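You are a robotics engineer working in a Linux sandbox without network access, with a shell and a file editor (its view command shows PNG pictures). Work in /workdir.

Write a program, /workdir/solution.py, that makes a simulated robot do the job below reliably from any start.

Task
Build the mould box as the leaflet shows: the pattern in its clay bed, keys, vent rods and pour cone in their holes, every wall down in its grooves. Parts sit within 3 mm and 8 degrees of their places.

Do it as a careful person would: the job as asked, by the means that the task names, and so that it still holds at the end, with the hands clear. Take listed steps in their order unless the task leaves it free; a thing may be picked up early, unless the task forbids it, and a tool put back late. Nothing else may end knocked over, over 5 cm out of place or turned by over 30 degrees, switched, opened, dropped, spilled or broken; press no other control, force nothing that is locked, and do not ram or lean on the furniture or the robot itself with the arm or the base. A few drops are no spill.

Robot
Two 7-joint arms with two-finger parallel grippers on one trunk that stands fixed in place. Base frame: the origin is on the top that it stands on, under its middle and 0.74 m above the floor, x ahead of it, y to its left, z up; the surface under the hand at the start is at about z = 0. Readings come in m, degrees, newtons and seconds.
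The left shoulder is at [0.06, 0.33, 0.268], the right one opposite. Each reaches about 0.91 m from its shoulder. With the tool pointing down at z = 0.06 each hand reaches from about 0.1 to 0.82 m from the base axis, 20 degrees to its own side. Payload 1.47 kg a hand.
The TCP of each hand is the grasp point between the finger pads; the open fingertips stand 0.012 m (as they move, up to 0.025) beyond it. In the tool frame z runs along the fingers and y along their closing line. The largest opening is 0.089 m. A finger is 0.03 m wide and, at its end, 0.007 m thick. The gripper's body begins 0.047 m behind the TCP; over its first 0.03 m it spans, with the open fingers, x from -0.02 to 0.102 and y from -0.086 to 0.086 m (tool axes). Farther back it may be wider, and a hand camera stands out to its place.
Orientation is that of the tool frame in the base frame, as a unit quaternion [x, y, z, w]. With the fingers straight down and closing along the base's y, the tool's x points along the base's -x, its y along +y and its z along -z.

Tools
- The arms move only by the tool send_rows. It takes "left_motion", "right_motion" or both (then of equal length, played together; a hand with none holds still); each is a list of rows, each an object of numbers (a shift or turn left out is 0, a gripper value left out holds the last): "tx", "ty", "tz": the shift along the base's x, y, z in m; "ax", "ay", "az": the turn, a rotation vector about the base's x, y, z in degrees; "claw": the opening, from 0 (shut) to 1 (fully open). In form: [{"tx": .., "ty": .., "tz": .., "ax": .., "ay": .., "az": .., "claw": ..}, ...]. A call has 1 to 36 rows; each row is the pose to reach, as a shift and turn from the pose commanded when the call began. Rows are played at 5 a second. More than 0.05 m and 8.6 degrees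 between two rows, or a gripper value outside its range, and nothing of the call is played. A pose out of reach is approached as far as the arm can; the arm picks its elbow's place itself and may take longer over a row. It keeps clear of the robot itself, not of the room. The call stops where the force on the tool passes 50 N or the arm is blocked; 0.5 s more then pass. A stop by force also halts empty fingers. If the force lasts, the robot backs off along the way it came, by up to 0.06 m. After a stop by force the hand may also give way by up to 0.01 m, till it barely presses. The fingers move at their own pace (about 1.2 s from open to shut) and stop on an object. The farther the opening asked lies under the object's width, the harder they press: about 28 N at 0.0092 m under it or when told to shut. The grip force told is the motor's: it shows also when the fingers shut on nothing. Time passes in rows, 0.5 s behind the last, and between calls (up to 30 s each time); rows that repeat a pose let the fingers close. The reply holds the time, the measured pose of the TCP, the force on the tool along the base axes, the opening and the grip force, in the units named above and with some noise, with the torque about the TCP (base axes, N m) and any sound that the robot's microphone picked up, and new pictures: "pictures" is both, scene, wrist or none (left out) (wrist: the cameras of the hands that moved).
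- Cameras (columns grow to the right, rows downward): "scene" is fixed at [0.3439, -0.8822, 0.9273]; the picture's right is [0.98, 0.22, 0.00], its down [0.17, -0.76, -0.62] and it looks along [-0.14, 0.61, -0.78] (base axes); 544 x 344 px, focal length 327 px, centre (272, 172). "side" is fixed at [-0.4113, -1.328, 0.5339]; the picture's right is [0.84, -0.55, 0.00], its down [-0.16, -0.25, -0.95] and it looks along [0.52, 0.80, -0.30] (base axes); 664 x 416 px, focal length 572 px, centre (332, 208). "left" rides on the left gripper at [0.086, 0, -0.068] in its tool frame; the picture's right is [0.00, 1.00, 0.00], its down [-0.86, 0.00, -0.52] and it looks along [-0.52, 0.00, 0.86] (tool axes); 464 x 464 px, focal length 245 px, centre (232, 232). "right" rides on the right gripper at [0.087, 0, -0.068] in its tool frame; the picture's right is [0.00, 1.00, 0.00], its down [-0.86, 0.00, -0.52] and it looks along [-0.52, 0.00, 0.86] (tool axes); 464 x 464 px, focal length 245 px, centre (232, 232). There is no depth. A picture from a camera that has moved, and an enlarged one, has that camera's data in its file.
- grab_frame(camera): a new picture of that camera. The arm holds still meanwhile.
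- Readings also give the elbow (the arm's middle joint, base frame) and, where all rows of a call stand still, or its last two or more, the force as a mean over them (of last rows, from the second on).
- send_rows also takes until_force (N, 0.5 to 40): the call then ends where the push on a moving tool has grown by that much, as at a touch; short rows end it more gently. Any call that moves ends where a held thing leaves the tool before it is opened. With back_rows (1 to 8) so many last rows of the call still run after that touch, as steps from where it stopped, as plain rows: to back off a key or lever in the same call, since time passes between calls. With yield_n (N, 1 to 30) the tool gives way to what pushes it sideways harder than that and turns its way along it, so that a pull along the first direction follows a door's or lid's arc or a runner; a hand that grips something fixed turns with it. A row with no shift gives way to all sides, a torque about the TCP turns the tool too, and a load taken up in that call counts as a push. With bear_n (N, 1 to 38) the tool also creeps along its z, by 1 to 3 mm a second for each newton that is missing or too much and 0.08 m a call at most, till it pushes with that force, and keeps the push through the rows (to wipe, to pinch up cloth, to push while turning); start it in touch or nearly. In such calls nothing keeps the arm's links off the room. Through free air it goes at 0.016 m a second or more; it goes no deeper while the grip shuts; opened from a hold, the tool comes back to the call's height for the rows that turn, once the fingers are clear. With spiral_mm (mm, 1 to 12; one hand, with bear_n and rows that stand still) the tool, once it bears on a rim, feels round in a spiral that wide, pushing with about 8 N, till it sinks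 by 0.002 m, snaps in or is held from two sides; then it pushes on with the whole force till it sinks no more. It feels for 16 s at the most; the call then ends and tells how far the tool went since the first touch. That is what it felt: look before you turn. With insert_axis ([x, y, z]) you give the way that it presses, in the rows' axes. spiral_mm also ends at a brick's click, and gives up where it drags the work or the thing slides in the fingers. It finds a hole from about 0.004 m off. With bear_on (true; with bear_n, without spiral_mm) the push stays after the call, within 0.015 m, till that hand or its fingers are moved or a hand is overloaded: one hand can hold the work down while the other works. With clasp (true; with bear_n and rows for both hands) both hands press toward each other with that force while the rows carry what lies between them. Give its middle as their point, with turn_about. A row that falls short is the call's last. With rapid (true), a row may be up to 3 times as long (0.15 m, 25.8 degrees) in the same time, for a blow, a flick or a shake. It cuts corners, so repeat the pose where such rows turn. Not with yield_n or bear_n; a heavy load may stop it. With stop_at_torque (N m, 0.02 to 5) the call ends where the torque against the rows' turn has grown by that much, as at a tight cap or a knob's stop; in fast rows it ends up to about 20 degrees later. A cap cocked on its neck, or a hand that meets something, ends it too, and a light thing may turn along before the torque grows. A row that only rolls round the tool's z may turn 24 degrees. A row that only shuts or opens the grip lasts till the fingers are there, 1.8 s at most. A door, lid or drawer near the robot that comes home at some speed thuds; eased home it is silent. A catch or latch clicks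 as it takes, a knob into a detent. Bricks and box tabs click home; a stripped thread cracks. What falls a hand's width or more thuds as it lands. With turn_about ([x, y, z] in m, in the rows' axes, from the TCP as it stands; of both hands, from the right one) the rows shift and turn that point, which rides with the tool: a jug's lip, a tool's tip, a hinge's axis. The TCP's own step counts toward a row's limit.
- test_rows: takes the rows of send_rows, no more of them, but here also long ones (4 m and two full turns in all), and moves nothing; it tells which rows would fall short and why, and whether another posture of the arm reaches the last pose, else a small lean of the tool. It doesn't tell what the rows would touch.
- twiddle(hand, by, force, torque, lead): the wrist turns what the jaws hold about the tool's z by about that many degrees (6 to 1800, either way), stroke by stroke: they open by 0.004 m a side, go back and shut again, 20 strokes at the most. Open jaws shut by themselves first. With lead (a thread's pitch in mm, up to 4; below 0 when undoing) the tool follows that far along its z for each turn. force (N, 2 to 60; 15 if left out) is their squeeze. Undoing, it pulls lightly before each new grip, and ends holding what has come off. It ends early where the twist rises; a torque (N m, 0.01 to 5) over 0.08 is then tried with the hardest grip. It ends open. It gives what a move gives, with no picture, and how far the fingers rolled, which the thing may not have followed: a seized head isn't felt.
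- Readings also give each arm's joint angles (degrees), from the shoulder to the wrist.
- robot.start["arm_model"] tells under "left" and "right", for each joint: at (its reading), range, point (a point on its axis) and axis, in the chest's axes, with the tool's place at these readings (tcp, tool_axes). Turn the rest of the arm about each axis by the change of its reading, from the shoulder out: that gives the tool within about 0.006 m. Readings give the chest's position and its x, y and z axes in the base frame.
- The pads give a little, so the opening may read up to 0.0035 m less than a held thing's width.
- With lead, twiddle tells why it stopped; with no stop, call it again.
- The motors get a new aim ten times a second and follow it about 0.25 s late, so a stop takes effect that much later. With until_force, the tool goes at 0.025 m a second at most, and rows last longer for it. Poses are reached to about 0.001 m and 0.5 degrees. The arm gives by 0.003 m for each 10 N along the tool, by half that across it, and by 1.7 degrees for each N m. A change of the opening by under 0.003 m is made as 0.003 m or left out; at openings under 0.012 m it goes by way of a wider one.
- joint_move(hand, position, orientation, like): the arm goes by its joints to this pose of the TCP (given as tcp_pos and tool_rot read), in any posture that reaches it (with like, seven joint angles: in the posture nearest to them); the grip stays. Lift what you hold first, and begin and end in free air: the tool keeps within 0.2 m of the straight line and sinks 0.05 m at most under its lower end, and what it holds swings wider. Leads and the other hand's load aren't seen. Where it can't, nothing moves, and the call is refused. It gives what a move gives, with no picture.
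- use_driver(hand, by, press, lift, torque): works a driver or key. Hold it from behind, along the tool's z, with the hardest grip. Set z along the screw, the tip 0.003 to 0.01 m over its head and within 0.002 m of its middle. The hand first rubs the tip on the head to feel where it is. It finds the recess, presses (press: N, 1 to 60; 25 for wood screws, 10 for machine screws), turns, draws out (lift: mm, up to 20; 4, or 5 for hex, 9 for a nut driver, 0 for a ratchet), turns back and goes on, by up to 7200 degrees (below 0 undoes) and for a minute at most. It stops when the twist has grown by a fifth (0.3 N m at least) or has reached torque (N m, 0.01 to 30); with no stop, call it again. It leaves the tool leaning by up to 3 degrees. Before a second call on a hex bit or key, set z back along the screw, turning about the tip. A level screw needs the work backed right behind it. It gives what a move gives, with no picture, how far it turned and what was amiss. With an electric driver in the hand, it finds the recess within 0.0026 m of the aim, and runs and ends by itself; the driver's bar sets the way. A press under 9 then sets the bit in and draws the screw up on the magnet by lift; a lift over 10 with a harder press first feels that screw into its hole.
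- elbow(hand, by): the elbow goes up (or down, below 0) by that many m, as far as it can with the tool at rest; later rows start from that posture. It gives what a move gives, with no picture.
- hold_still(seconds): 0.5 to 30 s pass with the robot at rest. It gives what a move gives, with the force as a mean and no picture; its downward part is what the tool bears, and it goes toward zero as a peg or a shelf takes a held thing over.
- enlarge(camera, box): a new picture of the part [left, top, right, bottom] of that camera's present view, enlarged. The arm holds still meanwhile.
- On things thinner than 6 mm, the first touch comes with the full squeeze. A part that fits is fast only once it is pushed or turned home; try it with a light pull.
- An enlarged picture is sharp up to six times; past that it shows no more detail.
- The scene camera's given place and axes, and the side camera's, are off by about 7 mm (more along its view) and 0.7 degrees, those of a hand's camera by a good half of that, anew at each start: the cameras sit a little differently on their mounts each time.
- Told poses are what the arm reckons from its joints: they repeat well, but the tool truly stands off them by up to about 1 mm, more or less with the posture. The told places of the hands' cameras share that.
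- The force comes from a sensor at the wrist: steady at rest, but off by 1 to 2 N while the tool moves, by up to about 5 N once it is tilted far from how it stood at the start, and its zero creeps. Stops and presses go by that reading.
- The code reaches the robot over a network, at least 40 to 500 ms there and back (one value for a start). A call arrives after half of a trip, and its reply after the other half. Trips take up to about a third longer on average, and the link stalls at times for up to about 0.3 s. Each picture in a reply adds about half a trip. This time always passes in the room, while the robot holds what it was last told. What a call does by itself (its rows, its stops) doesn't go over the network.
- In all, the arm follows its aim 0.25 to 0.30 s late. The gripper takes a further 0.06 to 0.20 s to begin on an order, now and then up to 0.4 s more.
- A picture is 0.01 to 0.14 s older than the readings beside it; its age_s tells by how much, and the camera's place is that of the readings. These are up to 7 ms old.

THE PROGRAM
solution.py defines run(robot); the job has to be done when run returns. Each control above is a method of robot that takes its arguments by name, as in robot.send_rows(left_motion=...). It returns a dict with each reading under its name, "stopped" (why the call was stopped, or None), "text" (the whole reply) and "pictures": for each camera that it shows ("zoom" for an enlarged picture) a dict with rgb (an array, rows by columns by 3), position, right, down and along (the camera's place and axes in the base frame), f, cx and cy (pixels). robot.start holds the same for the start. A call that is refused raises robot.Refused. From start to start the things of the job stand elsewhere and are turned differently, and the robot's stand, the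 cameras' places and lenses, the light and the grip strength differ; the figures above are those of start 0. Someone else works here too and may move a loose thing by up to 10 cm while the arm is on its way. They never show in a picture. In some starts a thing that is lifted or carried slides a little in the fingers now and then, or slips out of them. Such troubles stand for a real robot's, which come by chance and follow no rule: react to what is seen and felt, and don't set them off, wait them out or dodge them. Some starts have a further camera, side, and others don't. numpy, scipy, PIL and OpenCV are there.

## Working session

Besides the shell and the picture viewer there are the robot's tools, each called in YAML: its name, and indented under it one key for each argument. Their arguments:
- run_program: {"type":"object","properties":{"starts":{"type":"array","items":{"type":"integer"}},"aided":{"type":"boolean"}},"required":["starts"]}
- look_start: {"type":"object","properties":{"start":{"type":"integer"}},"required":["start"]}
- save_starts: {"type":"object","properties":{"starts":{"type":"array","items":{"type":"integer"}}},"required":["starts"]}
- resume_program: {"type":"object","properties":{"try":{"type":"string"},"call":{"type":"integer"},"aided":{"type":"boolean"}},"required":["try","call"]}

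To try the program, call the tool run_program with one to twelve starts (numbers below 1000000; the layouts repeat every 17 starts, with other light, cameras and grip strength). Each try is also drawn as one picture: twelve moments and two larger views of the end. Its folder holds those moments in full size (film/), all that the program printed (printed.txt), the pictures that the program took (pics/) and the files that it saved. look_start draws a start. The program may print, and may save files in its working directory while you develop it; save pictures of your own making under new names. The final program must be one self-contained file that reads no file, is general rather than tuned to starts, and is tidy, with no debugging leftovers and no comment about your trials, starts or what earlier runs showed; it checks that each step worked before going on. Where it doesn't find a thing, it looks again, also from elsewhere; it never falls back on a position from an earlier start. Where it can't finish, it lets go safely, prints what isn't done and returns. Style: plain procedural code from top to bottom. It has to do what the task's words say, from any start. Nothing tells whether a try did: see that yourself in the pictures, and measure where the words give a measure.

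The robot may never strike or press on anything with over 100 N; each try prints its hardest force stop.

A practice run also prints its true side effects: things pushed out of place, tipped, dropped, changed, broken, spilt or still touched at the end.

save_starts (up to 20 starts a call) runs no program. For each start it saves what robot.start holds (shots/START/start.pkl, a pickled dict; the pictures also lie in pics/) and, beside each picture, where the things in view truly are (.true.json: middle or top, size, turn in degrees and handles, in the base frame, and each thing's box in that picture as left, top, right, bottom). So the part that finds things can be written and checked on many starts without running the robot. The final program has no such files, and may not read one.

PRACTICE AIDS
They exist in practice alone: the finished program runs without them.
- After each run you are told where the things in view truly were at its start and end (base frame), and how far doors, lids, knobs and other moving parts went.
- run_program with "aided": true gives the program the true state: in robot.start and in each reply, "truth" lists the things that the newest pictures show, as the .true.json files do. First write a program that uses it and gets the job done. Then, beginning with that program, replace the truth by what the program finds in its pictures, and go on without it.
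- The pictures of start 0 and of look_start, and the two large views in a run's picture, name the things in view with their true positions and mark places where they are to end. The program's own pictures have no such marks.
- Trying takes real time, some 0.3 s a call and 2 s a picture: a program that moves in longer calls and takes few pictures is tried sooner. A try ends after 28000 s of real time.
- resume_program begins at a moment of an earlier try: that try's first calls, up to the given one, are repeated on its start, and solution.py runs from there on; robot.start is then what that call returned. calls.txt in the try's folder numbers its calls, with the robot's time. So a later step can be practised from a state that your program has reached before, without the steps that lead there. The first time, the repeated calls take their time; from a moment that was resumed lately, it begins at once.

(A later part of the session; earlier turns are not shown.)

```bash
cd /workdir && cat src/d_vision.py src/e_fit.py
```

```text
# ---------------------------------------------------------------- pictures

def told_pose(picture):
    pose = pose_of(picture["position"])
    pose[:3, :3] = Rotation.from_matrix(np.c_[picture["right"], picture["down"], picture["along"]]).as_matrix()
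    return pose


def make_shot(job, hand, picture):
    """A hand camera's picture with its pose and a mask of what the fingers leave free."""
    told = told_pose(picture)
    shot = dict(hand=hand, told=told, pose=told @ job["mount"][hand], tool=told @ job["bracket"][hand],
                rgb=picture["rgb"].astype(np.float32), f=picture["f"],
                centre=np.array([picture["cx"], picture["cy"]]) - 0.5, cast=job["cast"][hand], maps={}, counts=True)
    fingers = [apply(shot["tool"], piece) for piece in finger_boxes(opening_of(job, hand))]
    shot["free"] = ~covered(shot, fingers, 0.012 * shot["f"])
    return shot


def look(job, hand):
    return make_shot(job, hand, job["robot"].grab_frame(camera=hand)["pictures"][hand])


def look_closer(job, shot, points):
    """An enlarged picture of the part of a shot in which these points lie; the hand has not moved since."""
    pixels, full = project(shot, points), len(shot["rgb"])
    size = int(np.clip(np.ptp(pixels, axis=0).max() + 30, full / 4, full))
    left, top = np.clip((pixels.min(0) + pixels.max(0) - size) / 2, 0, full - size).astype(int).tolist()
    reply = job["robot"].enlarge(camera=shot["hand"], box=[left, top, left + size, top + size])
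    return make_shot(job, shot["hand"], reply["pictures"]["zoom"])


def project(shot, points):
    local = apply(inverse(shot["pose"]), points)
    return local[..., :2] / np.maximum(local[..., 2:], 0.005) * shot["f"] + shot["centre"]


def pixel_size(shot, point):
    return apply(inverse(shot["pose"]), point)[2] / shot["f"]


def sample(image, pixels):
    """The image's values at these pixels; 0 outside of it."""
    grid = np.asarray(pixels, np.float32).reshape(len(pixels), -1, 2)
    values = cv2.remap(image.astype(np.float32, copy=False), grid, None, cv2.INTER_LINEAR)
    return values.reshape(np.shape(pixels)[:-1] + image.shape[2:])


def covered(shot, pieces, margin=0.0):
    """The pixels that these convex pieces cover, and a margin of so many pixels around them."""
    mask = np.zeros(shot["rgb"].shape[:2], np.uint8)
    for piece in pieces:
        pixels = np.clip(project(shot, piece), -3000, 3000)
        cv2.fillConvexPoly(mask, cv2.convexHull(np.int32(np.round(pixels * 8))), 1, shift=3)
    if margin > 0:
        return cv2.distanceTransform(1 - mask, cv2.DIST_L2, 3) <= margin
    return mask > 0


def placed_shape(kind, pose):
    return [apply(pose, piece) for piece in PARTS[kind]["shape"]]


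def log_colour(shot):
    """ln(red / green), ln(green / blue) and ln(green) of each pixel."""
    logs = np.log(cv2.GaussianBlur(shot["rgb"], (0, 0), 0.7) + 4)
    return logs[..., 0] - logs[..., 1], logs[..., 1] - logs[..., 2], logs[..., 1]


def ramp(values, low, high):
    return np.clip((values - low) / (high - low), 0, 1)


def likeness(shot, colour):
    """How much each pixel looks like this material (0 to 1), with the table's colour as the neutral one."""
    if not shot["maps"]:
        a, b, light = log_colour(shot)
        a, b = a - shot["cast"][0], b - shot["cast"][1]
        light = light - np.percentile(light[shot["free"]], 60) if shot["free"].any() else light
        lit = ramp(light, -2.2, -1.7)
        green = ramp(b / 2 - a, 0.07, 0.14) * ramp(np.abs(b), 0.25, 0.15)
        maps = dict(
            red=ramp(a - b, 0.25, 0.7),
            orange=ramp(a - 0.2 * b, 0.22, 0.4) * ramp(b - 0.3 * a, 0.0, 0.2) * lit,
            brass=ramp(b - 1.8 * a, -0.12, 0.04) * ramp(b - a, 0.1, 0.26) * ramp(b, 0.25, 0.45) * lit,
            blue=ramp(-b, 0.35, 0.55) * lit,
            green=green * lit,
            white=ramp(-a - b, 0.04, 0.14) * ramp(b, -0.45, -0.35) * ramp(light, -0.7, -0.3) * (1 - green),
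            wood=ramp(a + b, 0.18, 0.33) * ramp(a, 0.45, 0.35) * lit,
            pale=ramp(a + b, 0.06, 0.14) * ramp(a + b, 0.45, 0.36) * ramp(light, -1.0, -0.1),
            dark=ramp(-a - b, 0.1, 0.2) * ramp(light, 0.0, -0.4),
            light=light, any=np.ones_like(light))
        shot["maps"] = {name: np.float16(values) for name, values in maps.items()}
    return np.float32(shot["maps"][colour]) * shot["counts"]


# ---------------------------------------------------------------- fitting outlines to pictures

def along_loop(points, lengths, spacing):
    """Evenly spaced points on a closed loop with edges of these lengths, and the edge that each lies on."""
    ends = np.cumsum(lengths)
    places = np.arange(spacing / 2, ends[-1], spacing)
    edge = np.searchsorted(ends, places)
    rest = ((ends[edge] - places) / lengths[edge])[:, None]
    return points[edge] * rest + np.roll(points, -1, 0)[edge] * (1 - rest), edge


def loop_outline(shot, pose, loop, spacing):
    """Points of a loop that runs clockwise in the picture, and their outward normals there."""
    pixels = project(shot, apply(pose, loop))
    steps = np.roll(pixels, -1, 0) - pixels
    points, edge = along_loop(loop, np.linalg.norm(steps, axis=1) + 1e-9, spacing)
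    return points, unit(np.c_[steps[edge, 1], -steps[edge, 0]])


def silhouette(shot, pose, shape):
    """Points on a shape's outline as the camera sees it (in the shape's frame), and their normals."""
    hulls = [cv2.convexHull(np.float32(project(shot, apply(pose, piece))), returnPoints=False).ravel()
             for piece in shape]
    corners = [np.float32(project(shot, apply(pose, piece[hull]))) for piece, hull in zip(shape, hulls)]
    spacing = max(1.0, sum(cv2.arcLength(corner, True) for corner in corners) / 240)
    found = []
    for piece, hull, own in zip(shape, hulls, corners):
        points, normals = loop_outline(shot, pose, piece[hull], spacing)
        outside = project(shot, apply(pose, points)) + 1.5 * normals
        keep = [all(other is own or cv2.pointPolygonTest(other, tuple(pixel), False) < 0 for other in corners)
                for pixel in outside.tolist()]
        found.append(np.c_[points, normals][keep])
    found = np.vstack(found)
    return found[:, :3], found[:, 3:]


def clay_edges(shot, pose):
    """Points on the edges of the clay's top (in the board's frame), and their normals away from the clay."""
    loops = [np.array(CLAY_OUTLINE[::-1] + [(x, -y) for x, y in CLAY_OUTLINE]),
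             np.array(BED_OUTLINE[::-1] + [(x, -y) for x, y in BED_OUTLINE])]
    angles = np.radians(np.arange(0, 360, 15))
    for kind, foot, _, _ in PLACES:
        if kind in HOLE_RADIUS:
            loops.append(np.c_[np.cos(angles), np.sin(angles)] * HOLE_RADIUS[kind] + foot[:2])
    spacing = max(1.0, 0.002 / pixel_size(shot, pose[:3, 3]))
    found = [loop_outline(shot, pose, np.c_[loop * MM, np.full(len(loop), CLAY_TOP)], spacing) for loop in loops]
    return np.vstack([points for points, _ in found]), np.vstack([normals for _, normals in found])


def trace(shot, pixels, normals, reach, colour, usable):
    """Looks along each normal for the edge of that material: offsets in pixels, and how clear each edge is."""
    step = max(0.5, reach / 24)
    rim = int(np.ceil(max(2.0, 0.004 * shot["f"]) / step))
    count = int(np.ceil(reach / step)) + rim
    offsets = np.arange(-count, count + 1) * step
    lines = pixels[:, None] + normals[:, None] * offsets[:, None]
    profile = sample(shot["rgb"], lines)
    slope = ndimage.gaussian_filter1d(profile, max(0.7, 0.002 * shot["f"]) / step, axis=1, order=1)
    like = sample(likeness(shot, colour), lines)
    inner, outer = np.roll(like, rim, 1), np.roll(like, -rim, 1)
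    if colour in ("green", "white", "any"):
        strength = np.maximum(-slope.sum(2), 0)
        gate = inner * ramp(1 - np.roll(profile, -rim, 1).sum(2) / (np.roll(profile, rim, 1).sum(2) + 1), 0.02, 0.15)
    else:
        strength = np.linalg.norm(slope, axis=2)
        gate = np.maximum(inner - outer, 0)
    clear = sample(usable, lines) > 0.99
    gate = gate * np.roll(clear, rim, 1) * np.roll(clear, -rim, 1)
    peak = (strength >= np.roll(strength, 1, 1)) & (strength > np.roll(strength, -1, 1))
    score = (np.sqrt(strength) * gate * peak * np.exp(-(offsets / reach) ** 2))[:, rim:-rim]
    best, rows = score.argmax(1) + rim, np.arange(len(pixels))
    before, top, after = (strength[rows, best + shift] for shift in (-1, 0, 1))
    fraction = np.clip(0.5 * (before - after) / np.minimum(before - 2 * top + after, -1e-6), -0.5, 0.5)
    return offsets[best] + fraction * step, gate[rows, best] * (score.max(1) > 0)


def match_edges(shot, pose, outline, colour, reach, usable):
    """The picture's edges near an outline, as lines that the outline's points should lie on."""
    points, normals = outline
    if len(points) < 8:
        return None
    pixels = project(shot, apply(pose, points))
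    inside = sample(usable, pixels) > 0.99
    if inside.sum() < 8:
        return None
    points, normals, pixels = points[inside], normals[inside], pixels[inside]
    size = pixel_size(shot, apply(pose, points).mean(0))
    offsets, weights = trace(shot, pixels, normals, max(reach / size, 2.0), colour, usable)
    return dict(shot=shot, points=points, normals=normals, weights=weights, size=size, seen=inside.mean(),
                levels=(pixels * normals).sum(1) + offsets, noise=max(0.25 * MM, 0.5 * size))


def misfit(match, pose, camera=None):
    shot = match["shot"] if camera is None else dict(match["shot"], pose=camera)
    pixels = project(shot, apply(pose, match["points"]))
    return ((pixels * match["normals"]).sum(1) - match["levels"]) * match["size"]


def solve(matches, errors, spread, start, reach):
    """Robust least squares. The unknowns are expected at 0, give or take spread; a spread of 0 fixes one."""
    spread = np.asarray(spread, float)
    free = np.flatnonzero(spread)
    noise = np.concatenate([np.full(len(match["points"]), match["noise"]) for match in matches])
    trust = np.concatenate([match["weights"] * min(1.0, 30 / len(match["points"])) for match in matches])
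    x = np.array(start, float)
    for _ in range(4):
        error = errors(x) / noise
        slopes = np.column_stack([(errors(x + 0.01 * spread * (np.arange(len(x)) == i)) / noise - error) / 0.01
                                  for i in free])
        weight = trust / (1 + (error * noise / np.maximum(noise, reach / 3)) ** 2) ** 2
        normal = slopes.T @ (slopes * weight[:, None]) + np.eye(len(free))
        x[free] -= np.linalg.solve(normal, slopes.T @ (error * weight) + x[free] / spread[free]) * spread[free]
    return x


def agreement(matches, pose):
    """The share of the outlines that lies on clear edges."""
    hits = [np.minimum(2 * match["weights"], 1) * (np.abs(misfit(match, pose)) < 3 * match["noise"]) for match in matches]
    return float(np.average([hit.mean() for hit in hits], weights=[match["seen"] for match in matches]))


def fit_pose(features, pose, pivot, spread, reach):
    """Shifts and turns pose, in the axes of pivot, till the outlines that go with it lie on the pictures' edges.

    A feature is a shot, the mask of its usable pixels, a function that gives an outline, and a material.
    Returns the pose and how well it agrees (0 to 1).
    """
    def moved(x):
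        return pivot @ pose_of(x[:3], x[3:]) @ inverse(pivot) @ pose

    x = np.zeros(6)
    for near in (reach, reach, max(reach / 2, 1.5 * MM), max(reach / 4, 1.5 * MM), 1.0 * MM, 1.0 * MM):
        matches = [match_edges(shot, moved(x), outline(shot, moved(x)), colour, near, usable)
                   for shot, usable, outline, colour in features]
        matches = [match for match in matches if match]
        if not matches:
            return pose, 0.0
        x = solve(matches, lambda x: np.concatenate([misfit(match, moved(x)) for match in matches]), spread, x, near)
    return pose_of(moved(x)[:3, 3], turn_of(moved(x))), agreement(matches, moved(x))


def fit_height(features, pose, pivot, lifts, swings=(0,), margin=0.05):
    """Like fit_pose, for a part that may stand higher or lower, or have swung about the pivot's y.

    Each lift and swing is first tried on the edges that it shifts. It has to beat the pose as given by the margin.
    """
    def telling(outline):
        def edges(shot, pose):
            points, normals = outline(shot, pose)
            upward = project(shot, apply(pose, points) + MM * UP) - project(shot, apply(pose, points))
            shift = np.abs((normals * upward).sum(1))
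            keep = (shift > 0.6 * np.linalg.norm(upward, axis=1)) & (shift * pixel_size(shot, pose[:3, 3]) > 0.25 * MM)
            return points[keep], normals[keep]

        return edges

    def worth(fit):
        shift, turn = gap_between(pivot, fit[0] @ inverse(pose) @ pivot)
        return fit[1] - margin * (shift > 0.003 or turn > 1.5) - 2 * shift - turn / 300

    if len(swings) > 1:
        trial, spread = features, [0.0007, 0.0003, 0.002, 0.2, 1.5, 0.2]
    else:
        trial = [(shot, usable, telling(outline), colour) for shot, usable, outline, colour in features]
        spread = [0.0005, 0, 0.002, 0, 0, 0]
    best = max((fit_pose(trial, shifted(pivot @ pose_of(turn=(0, swing, 0)) @ inverse(pivot) @ pose, UP * lift), pivot,
                         spread, 0.003) for lift, swing in itertools.product(lifts, swings)), key=worth)[0]
    if gap_between(best, pose)[1] < 1.5:
        best = shifted(pose, UP * (best @ inverse(pose) @ pivot - pivot)[2, 3])
    return fit_pose(features, best, pivot, [0.0005, 0.0003, 0.001, 0.2, 0.4, 0.2], 0.002)


def higher_than(height, outline):
    """The part of an outline that lies above that height."""
    def upper(shot, pose):
        points, normals = outline(shot, pose)
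        keep = apply(pose, points)[:, 2] > height
        return points[keep], normals[keep]

    return upper


def outline_of(shape):
    return lambda shot, pose: silhouette(shot, pose, shape)


def level_spread(shift, turn):
    return [shift, shift, 0, 0, 0, turn]


def fingertip_edges(shot):
    """Points on the outline of the open fingertips (in the tool's frame), and their normals into the fingers."""
    points, normals = [], []
    for side, ends in itertools.product((1, -1), FINGERTIP_EDGES):
        points.append(np.linspace(*ends, 8) * (1, side, 1) * MM)
        across, down = np.diff(project(shot, apply(shot["tool"], points[-1][[0, -1]])), axis=0)[0]
        normals.append(np.tile(side * unit(np.array([down, -across])), (8, 1)))
    return np.vstack(points), np.vstack(normals)


def calibrate(job, hand, shots, close):
    """Finds how the camera truly sits on the hand, and with it where the board is; returns how well that fits.

    All shots show the open fingers. The close ones show the board, each with the wrist turned differently.
    """
    def unpack(x):
        board = job["board"] @ pose_of((x[0], x[1], 0), (0, 0, x[2]))
        return [shifted(board, sway) for sway in x[9:].reshape(-1, 3)], pose_of(x[3:6], x[6:9])

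    def errors(x):
        boards, mount = unpack(x)
        return np.concatenate([misfit(match, pose, match["shot"]["told"] @ mount)
                               for match, pose in zip(matches, boards + [shot["tool"] for shot in shots]) if match])

    spread = [0.01, 0.01, 3, 0.004, 0.004, 0.005, 0.5, 0.5, 0.5] + [0.0004] * 3 * len(close)
    x = np.zeros(len(spread))
    for reach in np.array([7, 6, 4, 3, 2, 1.5, 1, 1]) * MM:
        boards, mount = unpack(x)
        matches = []
        for shot in shots + close:
            shot["pose"] = shot["told"] @ mount
        for shot, board in zip(close, boards):
            if reach > 5 * MM:
                features = [(shot, shot["free"], clay_edges, "green")]
                board, _ = fit_pose(features, board, board, [0.01, 0.01, 0.01, 1, 1, 3], 0.012)
            matches.append(match_edges(shot, board, clay_edges(shot, board), "green", min(reach, 4 * MM), shot["free"]))
        for shot in shots if reach < 5 * MM else []:
            matches.append(match_edges(shot, shot["tool"], fingertip_edges(shot), "any", reach, shot["free"] | True))
        if not all(matches[:len(close)]):
            return 0.0
        x = solve([match for match in matches if match], errors, spread, x, 3 * reach)
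    job["board"], job["mount"][hand] = job["board"] @ pose_of((x[0], x[1], 0), (0, 0, x[2])), unpack(x)[1]
    for shot in shots + close:
        shot["pose"] = shot["told"] @ job["mount"][hand]
    return agreement(matches[:len(close)], job["board"])
```

```bash
cd /workdir && cat src/f_find.py src/x_dev.py; cat drop.py cfg.py build.py lg.sh
```

```text
# ---------------------------------------------------------------- finding things

CELL = 0.003
GRID_X, GRID_Y = np.arange(-0.12, 0.80, CELL), np.arange(-0.75, 0.75, CELL)
GRID = np.stack(np.meshgrid(GRID_X, GRID_Y, indexing="ij"), -1)
LEVELS = np.arange(0.0015, 0.11, CELL)
RACK_FLOOR = 0.006
FREELY = [0.005, 0.005, 0.005, 10, 10, 10]
# Slopes of a fallen wall about its long and its short side that a fit starts from (degrees).
LEANINGS = [(0, 0), (30, 0), (-30, 0), (65, 0), (-65, 0), (0, 15), (0, -15), (0, 40), (0, -40)]


def from_above(shot, image, height):
    """An image of this shot laid onto the grid, as if all that it shows lay at that height."""
    corner = np.array([GRID_X[0], GRID_Y[0], height]) - shot["pose"][:3, 3]
    lens = np.array([[shot["f"], 0, shot["centre"][0]], [0, shot["f"], shot["centre"][1]], [0, 0, 1]])
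    warp = lens @ shot["pose"][:3, :3].T @ np.c_[[0, CELL, 0], [CELL, 0, 0], corner]
    return cv2.warpPerspective(np.float32(image), warp, GRID.shape[1::-1], flags=cv2.WARP_INVERSE_MAP | cv2.INTER_LINEAR)


def consensus(shots, images, height, doubt=0.5):
    """The mean of the shots' images at each grid cell of that height; less where few shots see the cell."""
    total = sum(from_above(shot, image * shot["free"], height) for shot, image in zip(shots, images))
    return total / (sum(from_above(shot, shot["free"], height) for shot in shots) + doubt)


def colour_map(shots, colour, height):
    return consensus(shots, [likeness(shot, colour) for shot in shots], height)


def patches(mask, count):
    """The largest connected parts of a mask."""
    labels, _ = ndimage.label(mask)
    return [labels == index + 1 for index in np.argsort(-np.bincount(labels.ravel())[1:])[:count]]


def long_side(points):
    """The centre of the smallest rectangle around these points, and its longer side as a vector."""
    corners = cv2.boxPoints(cv2.minAreaRect(np.float32(points)))
    return corners.mean(0), max(corners[1] - corners[0], corners[2] - corners[1], key=np.linalg.norm)


def table_cast(shots):
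    """The colour of the table top in these shots: most of what lies before the robot is table."""
    top = np.c_[GRID[90:210:3, 120:380:3].reshape(-1, 2), np.zeros(40 * 87)]
    colours = [sample(np.dstack(log_colour(shot)[:2]), project(shot, top))[sample(shot["free"], project(shot, top)) > 0.99]
               for shot in shots]
    return np.median(np.vstack(colours), axis=0)


def best_views(shots, point, count, size=0.03):
    """The shots that show a point and its surroundings free of the fingers, and largest."""
    def worth(shot):
        shown = sample(shot["free"], project(shot, point + size * np.vstack([np.eye(3), -np.eye(3), np.zeros(3)])))
        return shown[-1] * shown.mean() ** 4 * shot["f"] / np.linalg.norm(shot["pose"][:3, 3] - point)

    return [shot for shot in sorted(shots, key=worth, reverse=True)[:count] if worth(shot) > 0]


def board_guesses(shots):
    """Poses that the board might have, from the green of its clay."""
    guesses = []
    for patch in patches(colour_map(shots, "green", CLAY_TOP) > 0.5, 3):
        centre, side = long_side(GRID[patch])
        guesses += [pose_of((*centre, 0), (0, 0, heading(side) + turn)) for turn in (0, 180)]
    return guesses


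def best_strip(image, strips, headings):
    """Where on the grid a set of strips (x range, y range, weight) sums the image highest: score and pose."""
    reach = int(np.ceil(max(np.hypot(np.abs(x).max(), np.abs(y).max()) for x, y, _ in strips) / CELL))
    offsets = np.moveaxis(np.mgrid[-reach:reach + 1, -reach:reach + 1, 0:1][..., 0], 0, -1) * CELL
    best = (-np.inf, None)
    for turn in headings:
        local = apply(pose_of(turn=(0, 0, -turn)), offsets)
        kernel = np.zeros(local.shape[:2], np.float32)
        for x, y, weight in strips:
            inside = np.prod([ramp(np.minimum(local[..., i] - low, high - local[..., i]), -CELL / 2, CELL / 2)
                              for i, (low, high) in enumerate((x, y))], axis=0)
            kernel += weight * inside / inside.sum()
        scores = cv2.filter2D(np.float32(image), -1, kernel, borderType=cv2.BORDER_CONSTANT)
        cell = np.unravel_index(scores.argmax(), scores.shape)
        if scores[cell] > best[0]:
            best = (scores[cell], pose_of((*GRID[cell], 0), (0, 0, turn)))
    return best


def grid_in(pose):
    """The grid's cells in the axes of a pose on the table."""
    return (GRID - pose[:2, 3]) @ pose[:2, :2]


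def find_fixtures(shots, board):
    """Heights on the grid of what only has to be avoided: wooden holders, the clay tub, the leaning leaflet."""
    wood = ndimage.binary_opening(colour_map(shots, "wood", 0.015) > 0.35, iterations=1)
    away = np.linalg.norm(GRID - board[:2, 3], axis=2) > 0.15
    tub = max((ndimage.binary_opening((colour_map(shots, "green", height) > 0.6) & away, iterations=8)
               for height in np.arange(0.06, 0.16, 0.02)), key=np.sum)
    heights = np.maximum(0.021 * wood, 0.14 * ndimage.binary_dilation(tub, iterations=4))
    foot_line = [((0, 0.012), (-0.21, 0.21), 0.7), ((0.012, 0.08), (-0.21, 0.21), 0.3), ((-0.012, 0), (-0.21, 0.21), -1)]
    white = (colour_map(shots, "white", 0.0) - 0.5) * (np.abs(GRID[..., 0] - 0.53) < 0.19)
    score, foot = best_strip(white, foot_line, np.arange(-24, 25, 2))
    if score > 0.3:
        behind, beside = np.moveaxis(grid_in(foot), -1, 0)
        heights = np.maximum(heights, np.minimum(1.5 * (behind + CELL), 0.27) * (np.abs(beside) < 0.23))
    return heights


def face_of(kind, direction):
    """A function that gives the outline of the face of a wall or post that looks most nearly in that direction."""
    def outline(shot, pose):
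        corners, facing = PARTS[kind]["shape"][0], direction @ pose[:3, :3]
        face = corners[np.argsort(corners[:, np.abs(facing).argmax()] * max(facing, key=abs))[4:]]
        order = cv2.convexHull(np.float32(project(shot, apply(pose, face))), returnPoints=False).ravel()
        return loop_outline(shot, pose, face[order], max(1.0, 0.001 / pixel_size(shot, middle(kind, pose))))

    return outline


def part_outline(kind):
    return face_of(kind, UP) if kind in WALLS else outline_of(PARTS[kind]["shape"])


def middle(kind, pose):
    return apply(pose, [0, 0, PARTS[kind]["length"] / 2])


def lowest_point(kind, pose):
    return np.vstack(placed_shape(kind, pose))[:, 2].min()


def fit_part(shots, kind, pose, spread, reach):
    features = [(shot, shot["free"], part_outline(kind), PARTS[kind]["colour"]) for shot in shots]
    return fit_pose(features, pose, pose_of(middle(kind, pose)), spread, reach)


def overlap(shots, kind, pose):
    """How well the part's colour fills its silhouette and leaves a rim around it free (0 to 1)."""
    scores = []
    for shot in shots:
        like, shape = likeness(shot, PARTS[kind]["colour"]), placed_shape(kind, pose)
        inside = covered(shot, shape) & shot["free"]
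        around = covered(shot, shape, 0.008 / pixel_size(shot, pose[:3, 3])) & shot["free"]
        if inside.sum() > 8:
            scores.append(like[inside].sum() / (inside.sum() + 0.5 * like[around & ~inside].sum()))
    return float(np.mean(scores)) if scores else 0.0


def plausibility(shots, kind, pose, edge_score):
    """How well a pose explains the shots' edges and colours; less if the part would be sunk into the table."""
    return (edge_score + overlap(shots, kind, pose)) / 2 - 0.2 * (lowest_point(kind, pose) < -0.004)


def pose_along(kind, centre, axis, roll=0.0):
    """The pose of a part with the centre of its bulk there and its z along axis."""
    slope = np.degrees(np.arccos(np.clip(axis[2], -1, 1)))
    return (pose_of(centre, (0, 0, heading(axis))) @ pose_of(turn=(0, slope, 0))
            @ pose_of((0, 0, -PARTS[kind]["bulk"]), (0, 0, roll)))


def guesses_for(kind, cloud):
    """Poses that a part might have in a cloud of its colour: each with its freedom and a bonus for being likely."""
    centre = cloud.mean(0)
    axis = np.linalg.eigh(np.cov(cloud.T))[1][:, -1]
    level = np.r_[np.linalg.eigh(np.cov(cloud[:, :2].T))[1][:, -1], 0]
    signs = (1, -1) if kind in HEADED else (1,)
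    guesses = []
    for height, slope in PARTS[kind]["rests"]:
        plumb = slope % 180 == 0
        turning = 20 * (kind == "post" or not plumb)
        for sign, roll in ((1, 0), (1, 45))[:1 + (kind == "post")] if plumb else [(sign, 0) for sign in signs]:
            direction = sign * level * np.sin(np.radians(slope)) + UP * np.cos(np.radians(slope))
            guesses.append((pose_along(kind, np.r_[centre[:2], height * MM], direction, roll),
                            level_spread(0.008, turning), 0.06))
            if centre[2] > height * MM + 0.008:
                guesses.append((pose_along(kind, centre, direction, roll), [0.006, 0.006, 0.008, 0, 0, turning], 0.02))
    if abs(axis[2]) < 0.97:
        guesses += [(pose_along(kind, centre, sign * axis), FREELY, 0.0) for sign in signs]
    return guesses


def pose_from_cloud(shots, kind, cloud):
    """The pose in which a part explains a cloud of its colour best, standing, lying or leaning; and how well."""
    def tried(guess, spread, bonus):
        pose, score = fit_part(shots, kind, guess, spread, max(0.006, PARTS[kind]["length"] / 12))
        return pose, plausibility(shots, kind, pose, score) + bonus

    shots = best_views(shots, cloud.mean(0), 5, PARTS[kind]["length"] / 2)
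    best = max((tried(*guess) for guess in guesses_for(kind, cloud)), key=lambda fit: fit[1])
    return max(best, tried(best[0], FREELY, -0.02), key=lambda fit: fit[1])


def distance_from_axis(kind, pose, points):
    local = apply(inverse(pose), points)
    return np.linalg.norm(local - np.clip(local * UP, 0, PARTS[kind]["length"]), axis=-1)


def find_coloured(shots, kind, count, allowed):
    """Poses of up to so many parts of a kind, where the shots agree on its colour in allowed space."""
    part = PARTS[kind]
    volume = np.dstack([colour_map(shots, part["colour"], height) for height in LEVELS]) * allowed[..., None]
    volume = ndimage.uniform_filter(volume, max(1, int(part["width"] / CELL / 2)) | 1)
    found = []
    for _ in range(count + 4):
        peak = np.unravel_index(volume.argmax(), volume.shape)
        if volume[peak] < 0.2 or sum(score > 0.7 for _, score in found) >= count:
            break
        reach = int(part["length"] / CELL)
        window = tuple(slice(max(index - reach, 0), index + reach + 1) for index in peak[:2])
        near = volume[window]
        rows, columns, levels = np.indices(near.shape)
        points = np.concatenate([GRID[window][rows, columns], LEVELS[levels][..., None]], axis=3)
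        labels, _ = ndimage.label(near > 0.7 * volume[peak], np.ones((3, 3, 3)))
        core = labels == labels.ravel()[near.argmax()]
        core = ndimage.binary_dilation(core) if core.sum() < 8 else core
        pose, score = pose_from_cloud(shots, kind, points[core])
        near[ndimage.distance_transform_edt(~core) * CELL < part["width"] / 2 + 0.004] = 0
        if score > 0.6:
            near[distance_from_axis(kind, pose, points) < part["width"] / 2 + 0.006] = 0
        found.append((pose, score))
        found = [fit for fit in found if not any(
            rival[1] > fit[1] and distance_from_axis(kind, rival[0], middle(kind, fit[0])) < 0.8 * part["width"]
            for rival in found)]
    return [pose for pose, score in sorted(found, key=lambda fit: -fit[1])[:count] if score > 0.38]


def upper_edge(kind):
    """The strips that make the picture of a standing wall from above: a bright line with less around it."""
    half = PARTS[kind]["shape"][0][:, 0].max()
    return ([((-half, half), (-0.003, 0.003), 1)]
            + [((-half, half), np.sort([sign * 0.005, sign * 0.011]), -0.45) for sign in (1, -1)]
            + [(np.sort([sign * (half + 0.002), sign * (half + 0.012)]), (-0.003, 0.003), -0.15) for sign in (1, -1)])


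def find_standing(shots, kind, count, allowed):
    """Poses of walls that stand in the rack or on the table, from the bright lines of their upper edges."""
    images = [likeness(shot, "white") * np.exp(np.minimum(likeness(shot, "light"), 1.0)) for shot in shots]
    bright, found = consensus(shots, images, 0.076) * allowed, []
    for _ in range(count + 2):
        _, line = best_strip(bright, upper_edge(kind), np.arange(0, 180, 2))
        views = best_views(shots, middle(kind, line), 4, 0.07)
        pose, score = max((fit_part(views, kind, shifted(line, UP * foot), level_spread(0.004, 2), 0.004)
                           for foot in (RACK_FLOOR, 0.0)), key=lambda fit: fit[1] + 10 * fit[0][2, 3])
        bright[(np.abs(grid_in(line)) < (PARTS[kind]["shape"][0][:, 0].max() + 0.01, 0.008)).all(2)] = 0
        DEV('wall', kind=kind, at=pose[:3, 3].round(3), score=round(score, 2))  #dev
        if score > 0.7:
            found.append(pose)
        if len(found) == count:
            break
    return found


def find_fallen(shots, kind, count, allowed):
    """The pose of a wall that lies or leans, from the patches of white that have about its size."""
    length, fits = np.ptp(PARTS[kind]["shape"][0][:, 0]), []
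    allowed = ndimage.binary_erosion(allowed, iterations=9)
    for height in (0.003, 0.03, 0.055, 0.085):
        for patch in patches(ndimage.binary_opening(colour_map(shots, "white", height) * allowed > 0.5), 15):
            centre, side = long_side(GRID[patch])
            if not 0.5 * length < np.linalg.norm(side) < length + 0.05:
                continue
            views = [dict(shot, free=shot["free"] & shot["counts"])
                     for shot in best_views(shots, np.r_[centre, height], 5, length / 2)]
            features = [(shot, shot["free"], outline_of(PARTS[kind]["shape"]), "white") for shot in views]
            for roll, pitch in LEANINGS:
                pivot = pose_of((*centre, height), (0, 0, heading(side))) @ pose_of(turn=(0, pitch, 0))
                guess = pivot @ pose_of(turn=(90 + roll, 0, 0)) @ pose_of((0, 0, -PARTS[kind]["bulk"]))
                if lowest_point(kind, guess) < -0.012:
                    continue
                flat = height < 0.01
                spread = level_spread(0.015, 10) if flat else [0.015, 0.015, 0.015, 15, 10, 10]
                pose, score = fit_pose(features, guess, pivot, spread, 0.014)
                shown = np.mean([sample(shot["free"], project(shot, apply(pose, PARTS[kind]["shape"][0]))) for shot in views])
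                fits.append((pose, plausibility(views, kind, pose, score) + 0.05 * flat - 0.2 * (1 - shown)))
    pose, score = max(fits, key=lambda fit: fit[1], default=(None, 0.0))
    DEV('fallen', kind=kind, tried=len(fits), score=round(score, 2), all=np.sort([fit[1] for fit in fits])[-5:].round(2))  #dev
    return [pose] if score > 0.62 else []


import pickle, time, traceback
_LOG = []
_J = {'n': 0, 't': 0, 'events': []}
_ABORT, _CALLS = 2, 800
class _Abort(BaseException): pass
_OUT = open('dev.txt', 'w')
_NAME = {'small bottle pattern': 'pattern', 'mould key': 'key', 'vent rod': 'rod', 'pour cone': 'cone', 'corner post': 'post', 'short box wall': 'short wall', 'long box wall': 'long wall'}
def _p(*a): _OUT.write(' '.join(str(x) for x in a) + '\n'); _OUT.flush()
def _pack(s):
    if 'packed' not in s:
        d = {k: v for k, v in s.items() if k not in ('maps', 'rgb', 'free', 'counts')}
        d['jpg'] = cv2.imencode('.jpg', s['rgb'].astype(np.uint8), [cv2.IMWRITE_JPEG_QUALITY, 96, cv2.IMWRITE_JPEG_SAMPLING_FACTOR, cv2.IMWRITE_JPEG_SAMPLING_FACTOR_444])[1]
        d['freep'] = np.packbits(s['free']); s['packed'] = d
    return dict(s['packed'], pose=s['pose'])
def _d(a, b, frame=None):
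    R = np.eye(3) if frame is None else frame[:3, :3]
    o = b[:3, 3] if frame is None else frame[:3, 3]
    m = a @ inverse(b)
    return f"{((apply(m, o) - o) @ R / MM).round(1).tolist()} {(turn_of(m) @ R).round(1).tolist()}"
def _true(kind, pose):
    ts = [t for t in _J.get('truth') or [] if _NAME.get(t['name']) == kind]
    if not ts: return ''
    c = middle(kind, pose); t = min(ts, key=lambda t: np.linalg.norm(t['centre'] - c))
    return f"true-est {((t['centre'] - c) / MM).round(1).tolist()} tilt {t['tilt']}"
class _Spy:
    def __init__(s, robot): s.r = robot; s.Refused = robot.Refused; s.start = robot.start; _J['truth'] = robot.start.get('truth')
    def __getattr__(s, name):
        def call(**kw):
            _J['n'] += 1
            r = getattr(s.r, name)(**kw)
            if r.get('truth') and r.get('pictures'): _J['truth'] = r['truth']
            if 't' in r: _J['t'] = r['t']
            if name == 'send_rows':
                _J['text'] = r['text']
                snd = [l for l in r['text'].split('\n') if any(w in l for w in ('sound', 'thud', 'heard', 'click'))]
                if snd or (r.get('stopped') and 'as was asked' not in r['stopped']):
                    h = 'left' if 'left_motion' in kw else 'right'
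                    _p('   !!', _J['n'], r['stopped'], snd, r[h + '_tcp_pos'])
            return r
        return call
def DEV(tag, **kw):
    if tag == 'begin': _J['job'] = kw['job']; return
    job = _J['job']; head = f"[{_J['n']} t{_J['t']:.0f}] {tag}"
    k = kw.get('kind')
    def thing(t): return f"{t['kind']} {middle(t['kind'], t['pose']).round(3).tolist()} axis {t['pose'][:3, 2].round(2).tolist()} {_true(t['kind'], t['pose'])}"
    if tag == 'survey':
        _p(head, len(job['things']), 'filled', sum(p['filled'] for p in job['places']), 'cpu', round(time.process_time()))
        for t in job['things']:
            if not is_as_supplied(t): _p('   odd', thing(t))
        kw = dict(fixtures=job['fixtures'].astype(np.float16))
    elif tag == 'study': _p(head, k, [thing(t) for t in kw['found']]); _J['events'].append('study ' + k)
    elif tag == 'plan':
        p = kw['plan']; _p(head, k, p['hand'], 'cost %.1f' % p['cost'], around_base(p['hand'], p['pick']['tool']).round(2).tolist(), '->', around_base(p['hand'], p['put']['tool']).round(2).tolist(), '' if p['put']['place'] else 'RELAY', 'w %.0f+%.0f' % (p['pick']['width'] / MM, (p['pick']['opening'] - p['pick']['width']) / MM), 'cpu', round(time.process_time()))
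        kw = dict(kind=k, hand=p['hand'], pick=dict(p['pick']), put=dict(p['put'], place=None))
    elif tag == 'check': _p(head, _d(kw['pose'], kw['before']), 'q %.2f' % kw['score'], _true(k, kw['pose']))
    elif tag == 'gripped': _p(head, opening_of(job, kw['hand']), job['now'][kw['hand'] + '_gripper_force'], _d(kw['change'], np.eye(4)))
    elif tag == 'board': _p(head, _d(kw['pose'], kw['before']), 'q %.2f' % kw['score'])
    elif tag == 'held': _p(head, _d(kw['pose'], kw['before'], kw['pivot']), 'q %.2f' % kw['score'], _true(k, kw['pose']))
    elif tag in ('put', 'spiral'):
        _p(head, k, 'short %.1f' % ((measured(job, kw['hand'])[2, 3] - kw['home'][2, 3] - kw['gap']) / MM), _d(measured(job, kw['hand']), kw['home']), job['now'][kw['hand'] + '_ft_force'], _J['text'].split('\n')[0][:230] if tag == 'spiral' else '')
        if tag == 'spiral': _J['events'].append('spiral ' + k)
    elif tag == 'inspect':
        if kw['shots'] or abs(kw['pose'][2, 3] - kw['before'][2, 3]) > .002 or kw['score'] < .7: _p(head, k, _d(kw['pose'], kw['before']), 'q %.2f' % kw['score'], _true(k, kw['pose']))
    else: _p(head, {a: (np.round(b, 4).tolist() if isinstance(b, (float, np.ndarray)) and np.size(b) < 9 else b) for a, b in kw.items() if isinstance(b, (str, int, float, bool)) or (isinstance(b, np.ndarray) and b.size < 9)})
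    if tag in ('down', 'again', 'doubt', 'proud', 'trouble', 'nudge', 'handed'): _J['events'].append(tag)
    if _J['events'].count('trouble') > _ABORT or _J['n'] > _CALLS: raise _Abort()
    if 'shots' in kw: kw['shots'] = [_pack(s) for s in kw['shots']]
    _LOG.append(dict(kw, tag=tag, n=_J['n'], truth=_J['truth'], now=dict(job['now']), state=dict(board=job['board'], things=[dict(t) for t in job['things']], places=[dict(p) for p in job['places']])))
_run0 = run
def run(robot):
    try: _run0(_Spy(robot))
    except _Abort: print('ABORTED (dev)')
    except Exception: _p(traceback.format_exc()); raise
    finally:
        print('calls', _J['n'], 't', round(_J['t']), 'cpu', round(time.process_time()), dict(collections.Counter(_J['events'])))
        pickle.dump(_LOG, open('log.pkl', 'wb'))
_SKIP, _DROPS = [], []
_pick0, _begin0 = pick_up, begin
def begin(robot):
    job = _begin0(robot)
    for k in _SKIP: job["setbacks"][k] = 99
    _J['rng'] = np.random.default_rng(int(abs(job["bracket"]["left"][0, 3]) * 1e7) + int(robot.start["pictures"]["scene"]["rgb"].sum()))
    _J['drops'] = [_J['rng'].choice(d) for d in _DROPS]
    return job
def pick_up(job, plan):
    _pick0(job, plan)
    kind, hand = plan["thing"]["kind"], plan["hand"]
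    if kind in _J['drops'] and plan["put"]["place"]:
        _J['drops'].remove(kind)
        park(job, other(hand))
        way = route_from_here(job, hand, shifted(plan["put"]["tool"], UP * (plan["put"]["depth"] + HOVER)))
        n = int(_J['rng'].integers(2, max(3, int(len(way) * _FRAC))))
        follow(job, hand, way[:n])
        set_opening(job, hand, job["load"]["width"] + 0.008)
        _p('   DROPPED', kind, n, len(way), measured(job, hand)[:3, 3].round(3))
        job["load"] = None
        raise Trouble("dropped (dev)")
_SKIP = ['short wall', 'long wall']
_DROPS = [['pattern', 'key'], ['rod', 'cone'], ['post']]
_ABORT, _CALLS, _FRAC = 6, 1000, 1.0
import glob,sys
src=''.join(open(f).read() for f in sorted(glob.glob('/workdir/src/[a-w]_*.py')))
if 'dev' in sys.argv[1:]:
    src+=open('/workdir/src/x_dev.py').read()
    for f in sys.argv[2:]: src+='\n'+open(f).read()
else: src=''.join(l for l in src.splitlines(True) if not l.rstrip().endswith('#dev'))
compile(src,'solution.py','exec'); open('/workdir/solution.py','w').write(src); print(len(src.splitlines()),'lines')
#!/bin/bash
# usage: lg.sh run from to
grep -v -E "notches|locate|stations|\] board|calibrated|\] wall|\] test|final|\] bed|\] level" runs/$1/dev.txt | awk -v a=$2 -v b=$3 '{if(match($0,/^\[[0-9]+/)) n=substr($0,2,RLENGTH-1)+0; if(n>=a&&n<=b) print}' | grep -v -E "inspect.* q 0\.0" | sed -E "s/ cpu [0-9]+//; s/'(text|kind|short)': //g; s/; the commanded pose is now the measured one//; s/\.0([],])/\1/g; s/, /,/g" | cut -c1-${4:-170}
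```

```bash
cd /workdir && cat t20.py; python3 t20.py 2>&1 | head -50; cat ed.py
```

```text
from dev import *
np.set_printoptions(linewidth=200,suppress=True,precision=3)
for run in sorted(glob.glob('runs/01[89]*'))+sorted(glob.glob('runs/02*')):
    L=log_of(run)
    for i,l in enumerate(L):
        if l['tag']=='trouble' and ('short' in l['text'].split(':')[1] or 'blocked' in l['text']):
            p=[x for x in L[:i] if x['tag']=='plan'][-1]; h=p['hand']; m=measured(l,h)
            print(run[5:],l['n'],'after',L[i-1]['tag'],h,'at',around_base(h,m),'hover',around_base(h,hover_over(p['kind'],p['pick'])),'put',around_base(h,p['put']['tool']),'\n     j',l['now'][h+'_joint angles'],'elbow',l['now'][h+'_elbow'],'other',np.array(l['now'][other(h)+'_tcp_pos']))
018_start51 139 after board right at [  0.166  52.412   0.115 -93.122  -0.255] hover [ 0.67  62.451  0.148 50.891 -0.   ] put [  0.165  52.816   0.092 -93.458   0.   ] 
     j [35.3, -72.6, 23.0, 181.0, 23.4, 71.6, 75.5] elbow [-0.1679, -0.4668, 0.402] other [0.173 0.64  0.36 ]
018_start55 181 after board left at [  0.611 -65.212   0.171  50.152   0.045] hover [  0.239 -25.219   0.138 -66.418   0.   ] put [  0.602 -64.597   0.098  49.755   0.   ] 
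     j [61.9, 30.1, 4.2, 85.6, -2.0, 64.2, 51.3] elbow [0.147, 0.1589, 0.4949] other [ 0.174 -0.639  0.36 ]
018_start56 319 after inspect left at [  0.32  -20.755   0.158   5.581   0.242] hover [ 0.21  17.207  0.138 89.87   0.   ] put [  0.32  -20.725   0.098   5.766   0.   ] 
     j [142.7, 42.1, -125.2, 150.4, 38.2, 62.7, -25.7] elbow [-0.0522, 0.191, 0.5063] other [ 0.173 -0.64   0.36 ]
018_start56 385 after survey left at [  0.332 -29.233   0.2   101.667   0.203] hover [ 0.21  17.207  0.138 89.87   0.   ] put [  0.32  -20.725   0.098   5.766   0.   ] 
     j [127.9, 68.8, -119.4, 140.6, 54.0, 90.7, 53.9] elbow [-0.0661, 0.0939, 0.398] other [ 0.173 -0.64   0.359]
018_start58 243 after inspect left at [  0.62  -51.264   0.158 -49.287   0.206] hover [  0.235 -51.574   0.138 -37.335   0.   ] put [  0.62  -51.218   0.098 -49.59    0.   ] 
     j [83.9, 42.2, -47.0, 81.6, 31.9, 70.2, -67.3] elbow [0.1222, 0.1119, 0.4611] other [ 0.174 -0.64   0.36 ]
018_start58 310 after survey left at [  0.533 -52.844   0.2   104.796  -0.203] hover [  0.235 -51.574   0.138 -37.335   0.   ] put [  0.62  -51.218   0.098 -49.59    0.   ] 
     j [100.1, 20.9, -53.8, 104.5, 18.8, 63.9, 91.8] elbow [0.078, 0.1909, 0.5312] other [ 0.173 -0.64   0.36 ]
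019_start57 166 after plan left at [  0.648 -31.272   0.238 -65.946   1.456] hover [  0.695 -45.734   0.101 -62.58    1.4  ] put [  0.451 -52.428   0.073 131.64    0.   ] 
     j [175.3, -66.3, -89.9, 59.3, -68.5, 100.7, -40.2] elbow [0.3321, 0.3, 0.386] other [ 0.173 -0.64   0.361]
019_start57 250 after plan left at [  0.649 -30.986   0.237 -66.071   1.628] hover [  0.696 -45.72    0.101 -62.621   1.4  ] put [  0.451 -52.436   0.073 131.711   0.   ] 
     j [175.3, -64.3, -93.6, 59.0, -64.9, 98.9, -41.3] elbow [0.329, 0.2992, 0.3921] other [ 0.173 -0.641  0.36 ]
019_start57 334 after plan left at [  0.649 -30.971   0.238 -65.923   1.542] hover [  0.696 -45.725   0.101 -62.698   1.4  ] put [  0.451 -52.45    0.073 131.764   0.   ] 
     j [175.4, -64.3, -93.7, 59.0, -65.0, 98.9, -41.1] elbow [0.329, 0.2991, 0.3921] other [ 0.173 -0.64   0.36 ]
019_start61 700 after plan right at [ 0.618 35.862  0.273 38.129  0.206] hover [ 0.664 52.589  0.148 30.014 -0.   ] put [ 0.24   2.227  0.092 -0.005  0.   ] 
     j [175.3, -57.7, -93.7, 65.5, -59.2, 99.6, -11.5] elbow [0.3128, -0.298, 0.422] other [0.173 0.639 0.36 ]
019_start61 770 after plan right at [ 0.618 35.775  0.275 38.217  0.   ] hover [ 0.665 52.549  0.148 30.119  0.   ] put [  0.313  41.955   0.092 -39.882   0.   ] 
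     j [175.8, -57.7, -94.1, 64.5, -58.9, 100.2, -12.0] elbow [0.3132, -0.2961, 0.422] other [0.173 0.64  0.359]
019_start63 652 after plan right at [  0.119 -52.214   0.144 -22.778 -34.996] hover [  0.095 -52.242   0.122 -22.758 -35.   ] put [  0.214  42.794   0.097  21.509 -35.   ] 
     j [2.1, -74.3, -64.5, 159.9, -30.9, 101.8, 60.6] elbow [-0.2139, -0.3879, 0.369] other [0.173 0.64  0.36 ]
019_start66 164 after plan left at [  0.605 -40.001   0.272  66.347   1.201] hover [  0.641 -54.143   0.101  86.435   1.4  ] put [  0.463 -54.721   0.068 -26.555   0.   ] 
     j [175.2, -58.7, -89.3, 71.7, -61.4, 99.7, 95.9] elbow [0.3139, 0.299, 0.4212] other [ 0.173 -0.639  0.36 ]
019_start66 246 after plan left at [  0.604 -39.651   0.272  65.889   1.279] hover [  0.641 -54.117   0.101  86.495   1.4  ] put [  0.463 -54.728   0.068 -26.565   0.   ] 
     j [174.9, -57.5, -90.8, 71.8, -59.9, 99.0, 95.1] elbow [0.3109, 0.2999, 0.425] other [ 0.174 -0.64   0.36 ]
019_start66 328 after plan left at [  0.605 -39.812   0.272  66.186   1.504] hover [  0.641 -54.126   0.101  86.432   1.4  ] put [  0.463 -54.693   0.068 -26.609   0.   ] 
     j [175.4, -58.5, -89.6, 71.3, -61.5, 99.9, 95.7] elbow [0.313, 0.298, 0.421] other [ 0.173 -0.64   0.36 ]
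019_start66 436 after gripped right at [  0.106  42.285   0.052   2.833 -34.905] hover [  0.105  42.389   0.094   2.611 -35.   ] put [  0.344  46.549   0.081 -22.838 -35.   ] 
     j [101.4, -39.8, -68.9, 168.5, -34.6, 74.1, 28.9] elbow [0.142, -0.4901, 0.5049] other [0.174 0.641 0.36 ]
019_start66 520 after gripped right at [  0.101  41.676   0.045  18.284 -19.974] hover [  0.101  41.774   0.093  18.226 -20.   ] put [  0.338  46.784   0.082   6.869 -20.   ] 
     j [85.5, -60.5, -57.6, 180.9, -49.1, 78.2, 23.3] elbow [0.0851, -0.574, 0.4371] other [0.173 0.64  0.36 ]
019_start67 578 after gripped right at [ 0.343 53.685  0.152 27.23   0.523] hover [  0.267  68.155   0.148 -96.985   0.   ] put [ 0.34  53.831  0.092 26.639 -0.   ] 
     j [156.9, 58.2, -112.1, 145.0, 54.7, 75.1, -70.8] elbow [-0.1401, -0.1918, 0.439] other [0.172 0.64  0.36 ]
def sub(f,*pairs):
    p='/workdir/src/'+f+'.py' if '.' not in f else '/workdir/'+f; s=open(p).read()
    for a,b in zip(pairs[::2],pairs[1::2]):
        assert a in s,('missing',f,a[:70]); s=s.replace(a,b)
    open(p,'w').write(s)
def between(f,start,end,new):
    p='/workdir/src/'+f+'.py'; s=open(p).read(); a=s.index(start); b=len(s) if end is None else s.index(end,a+1)
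    open(p,'w').write(s[:a]+new+s[b:])
```

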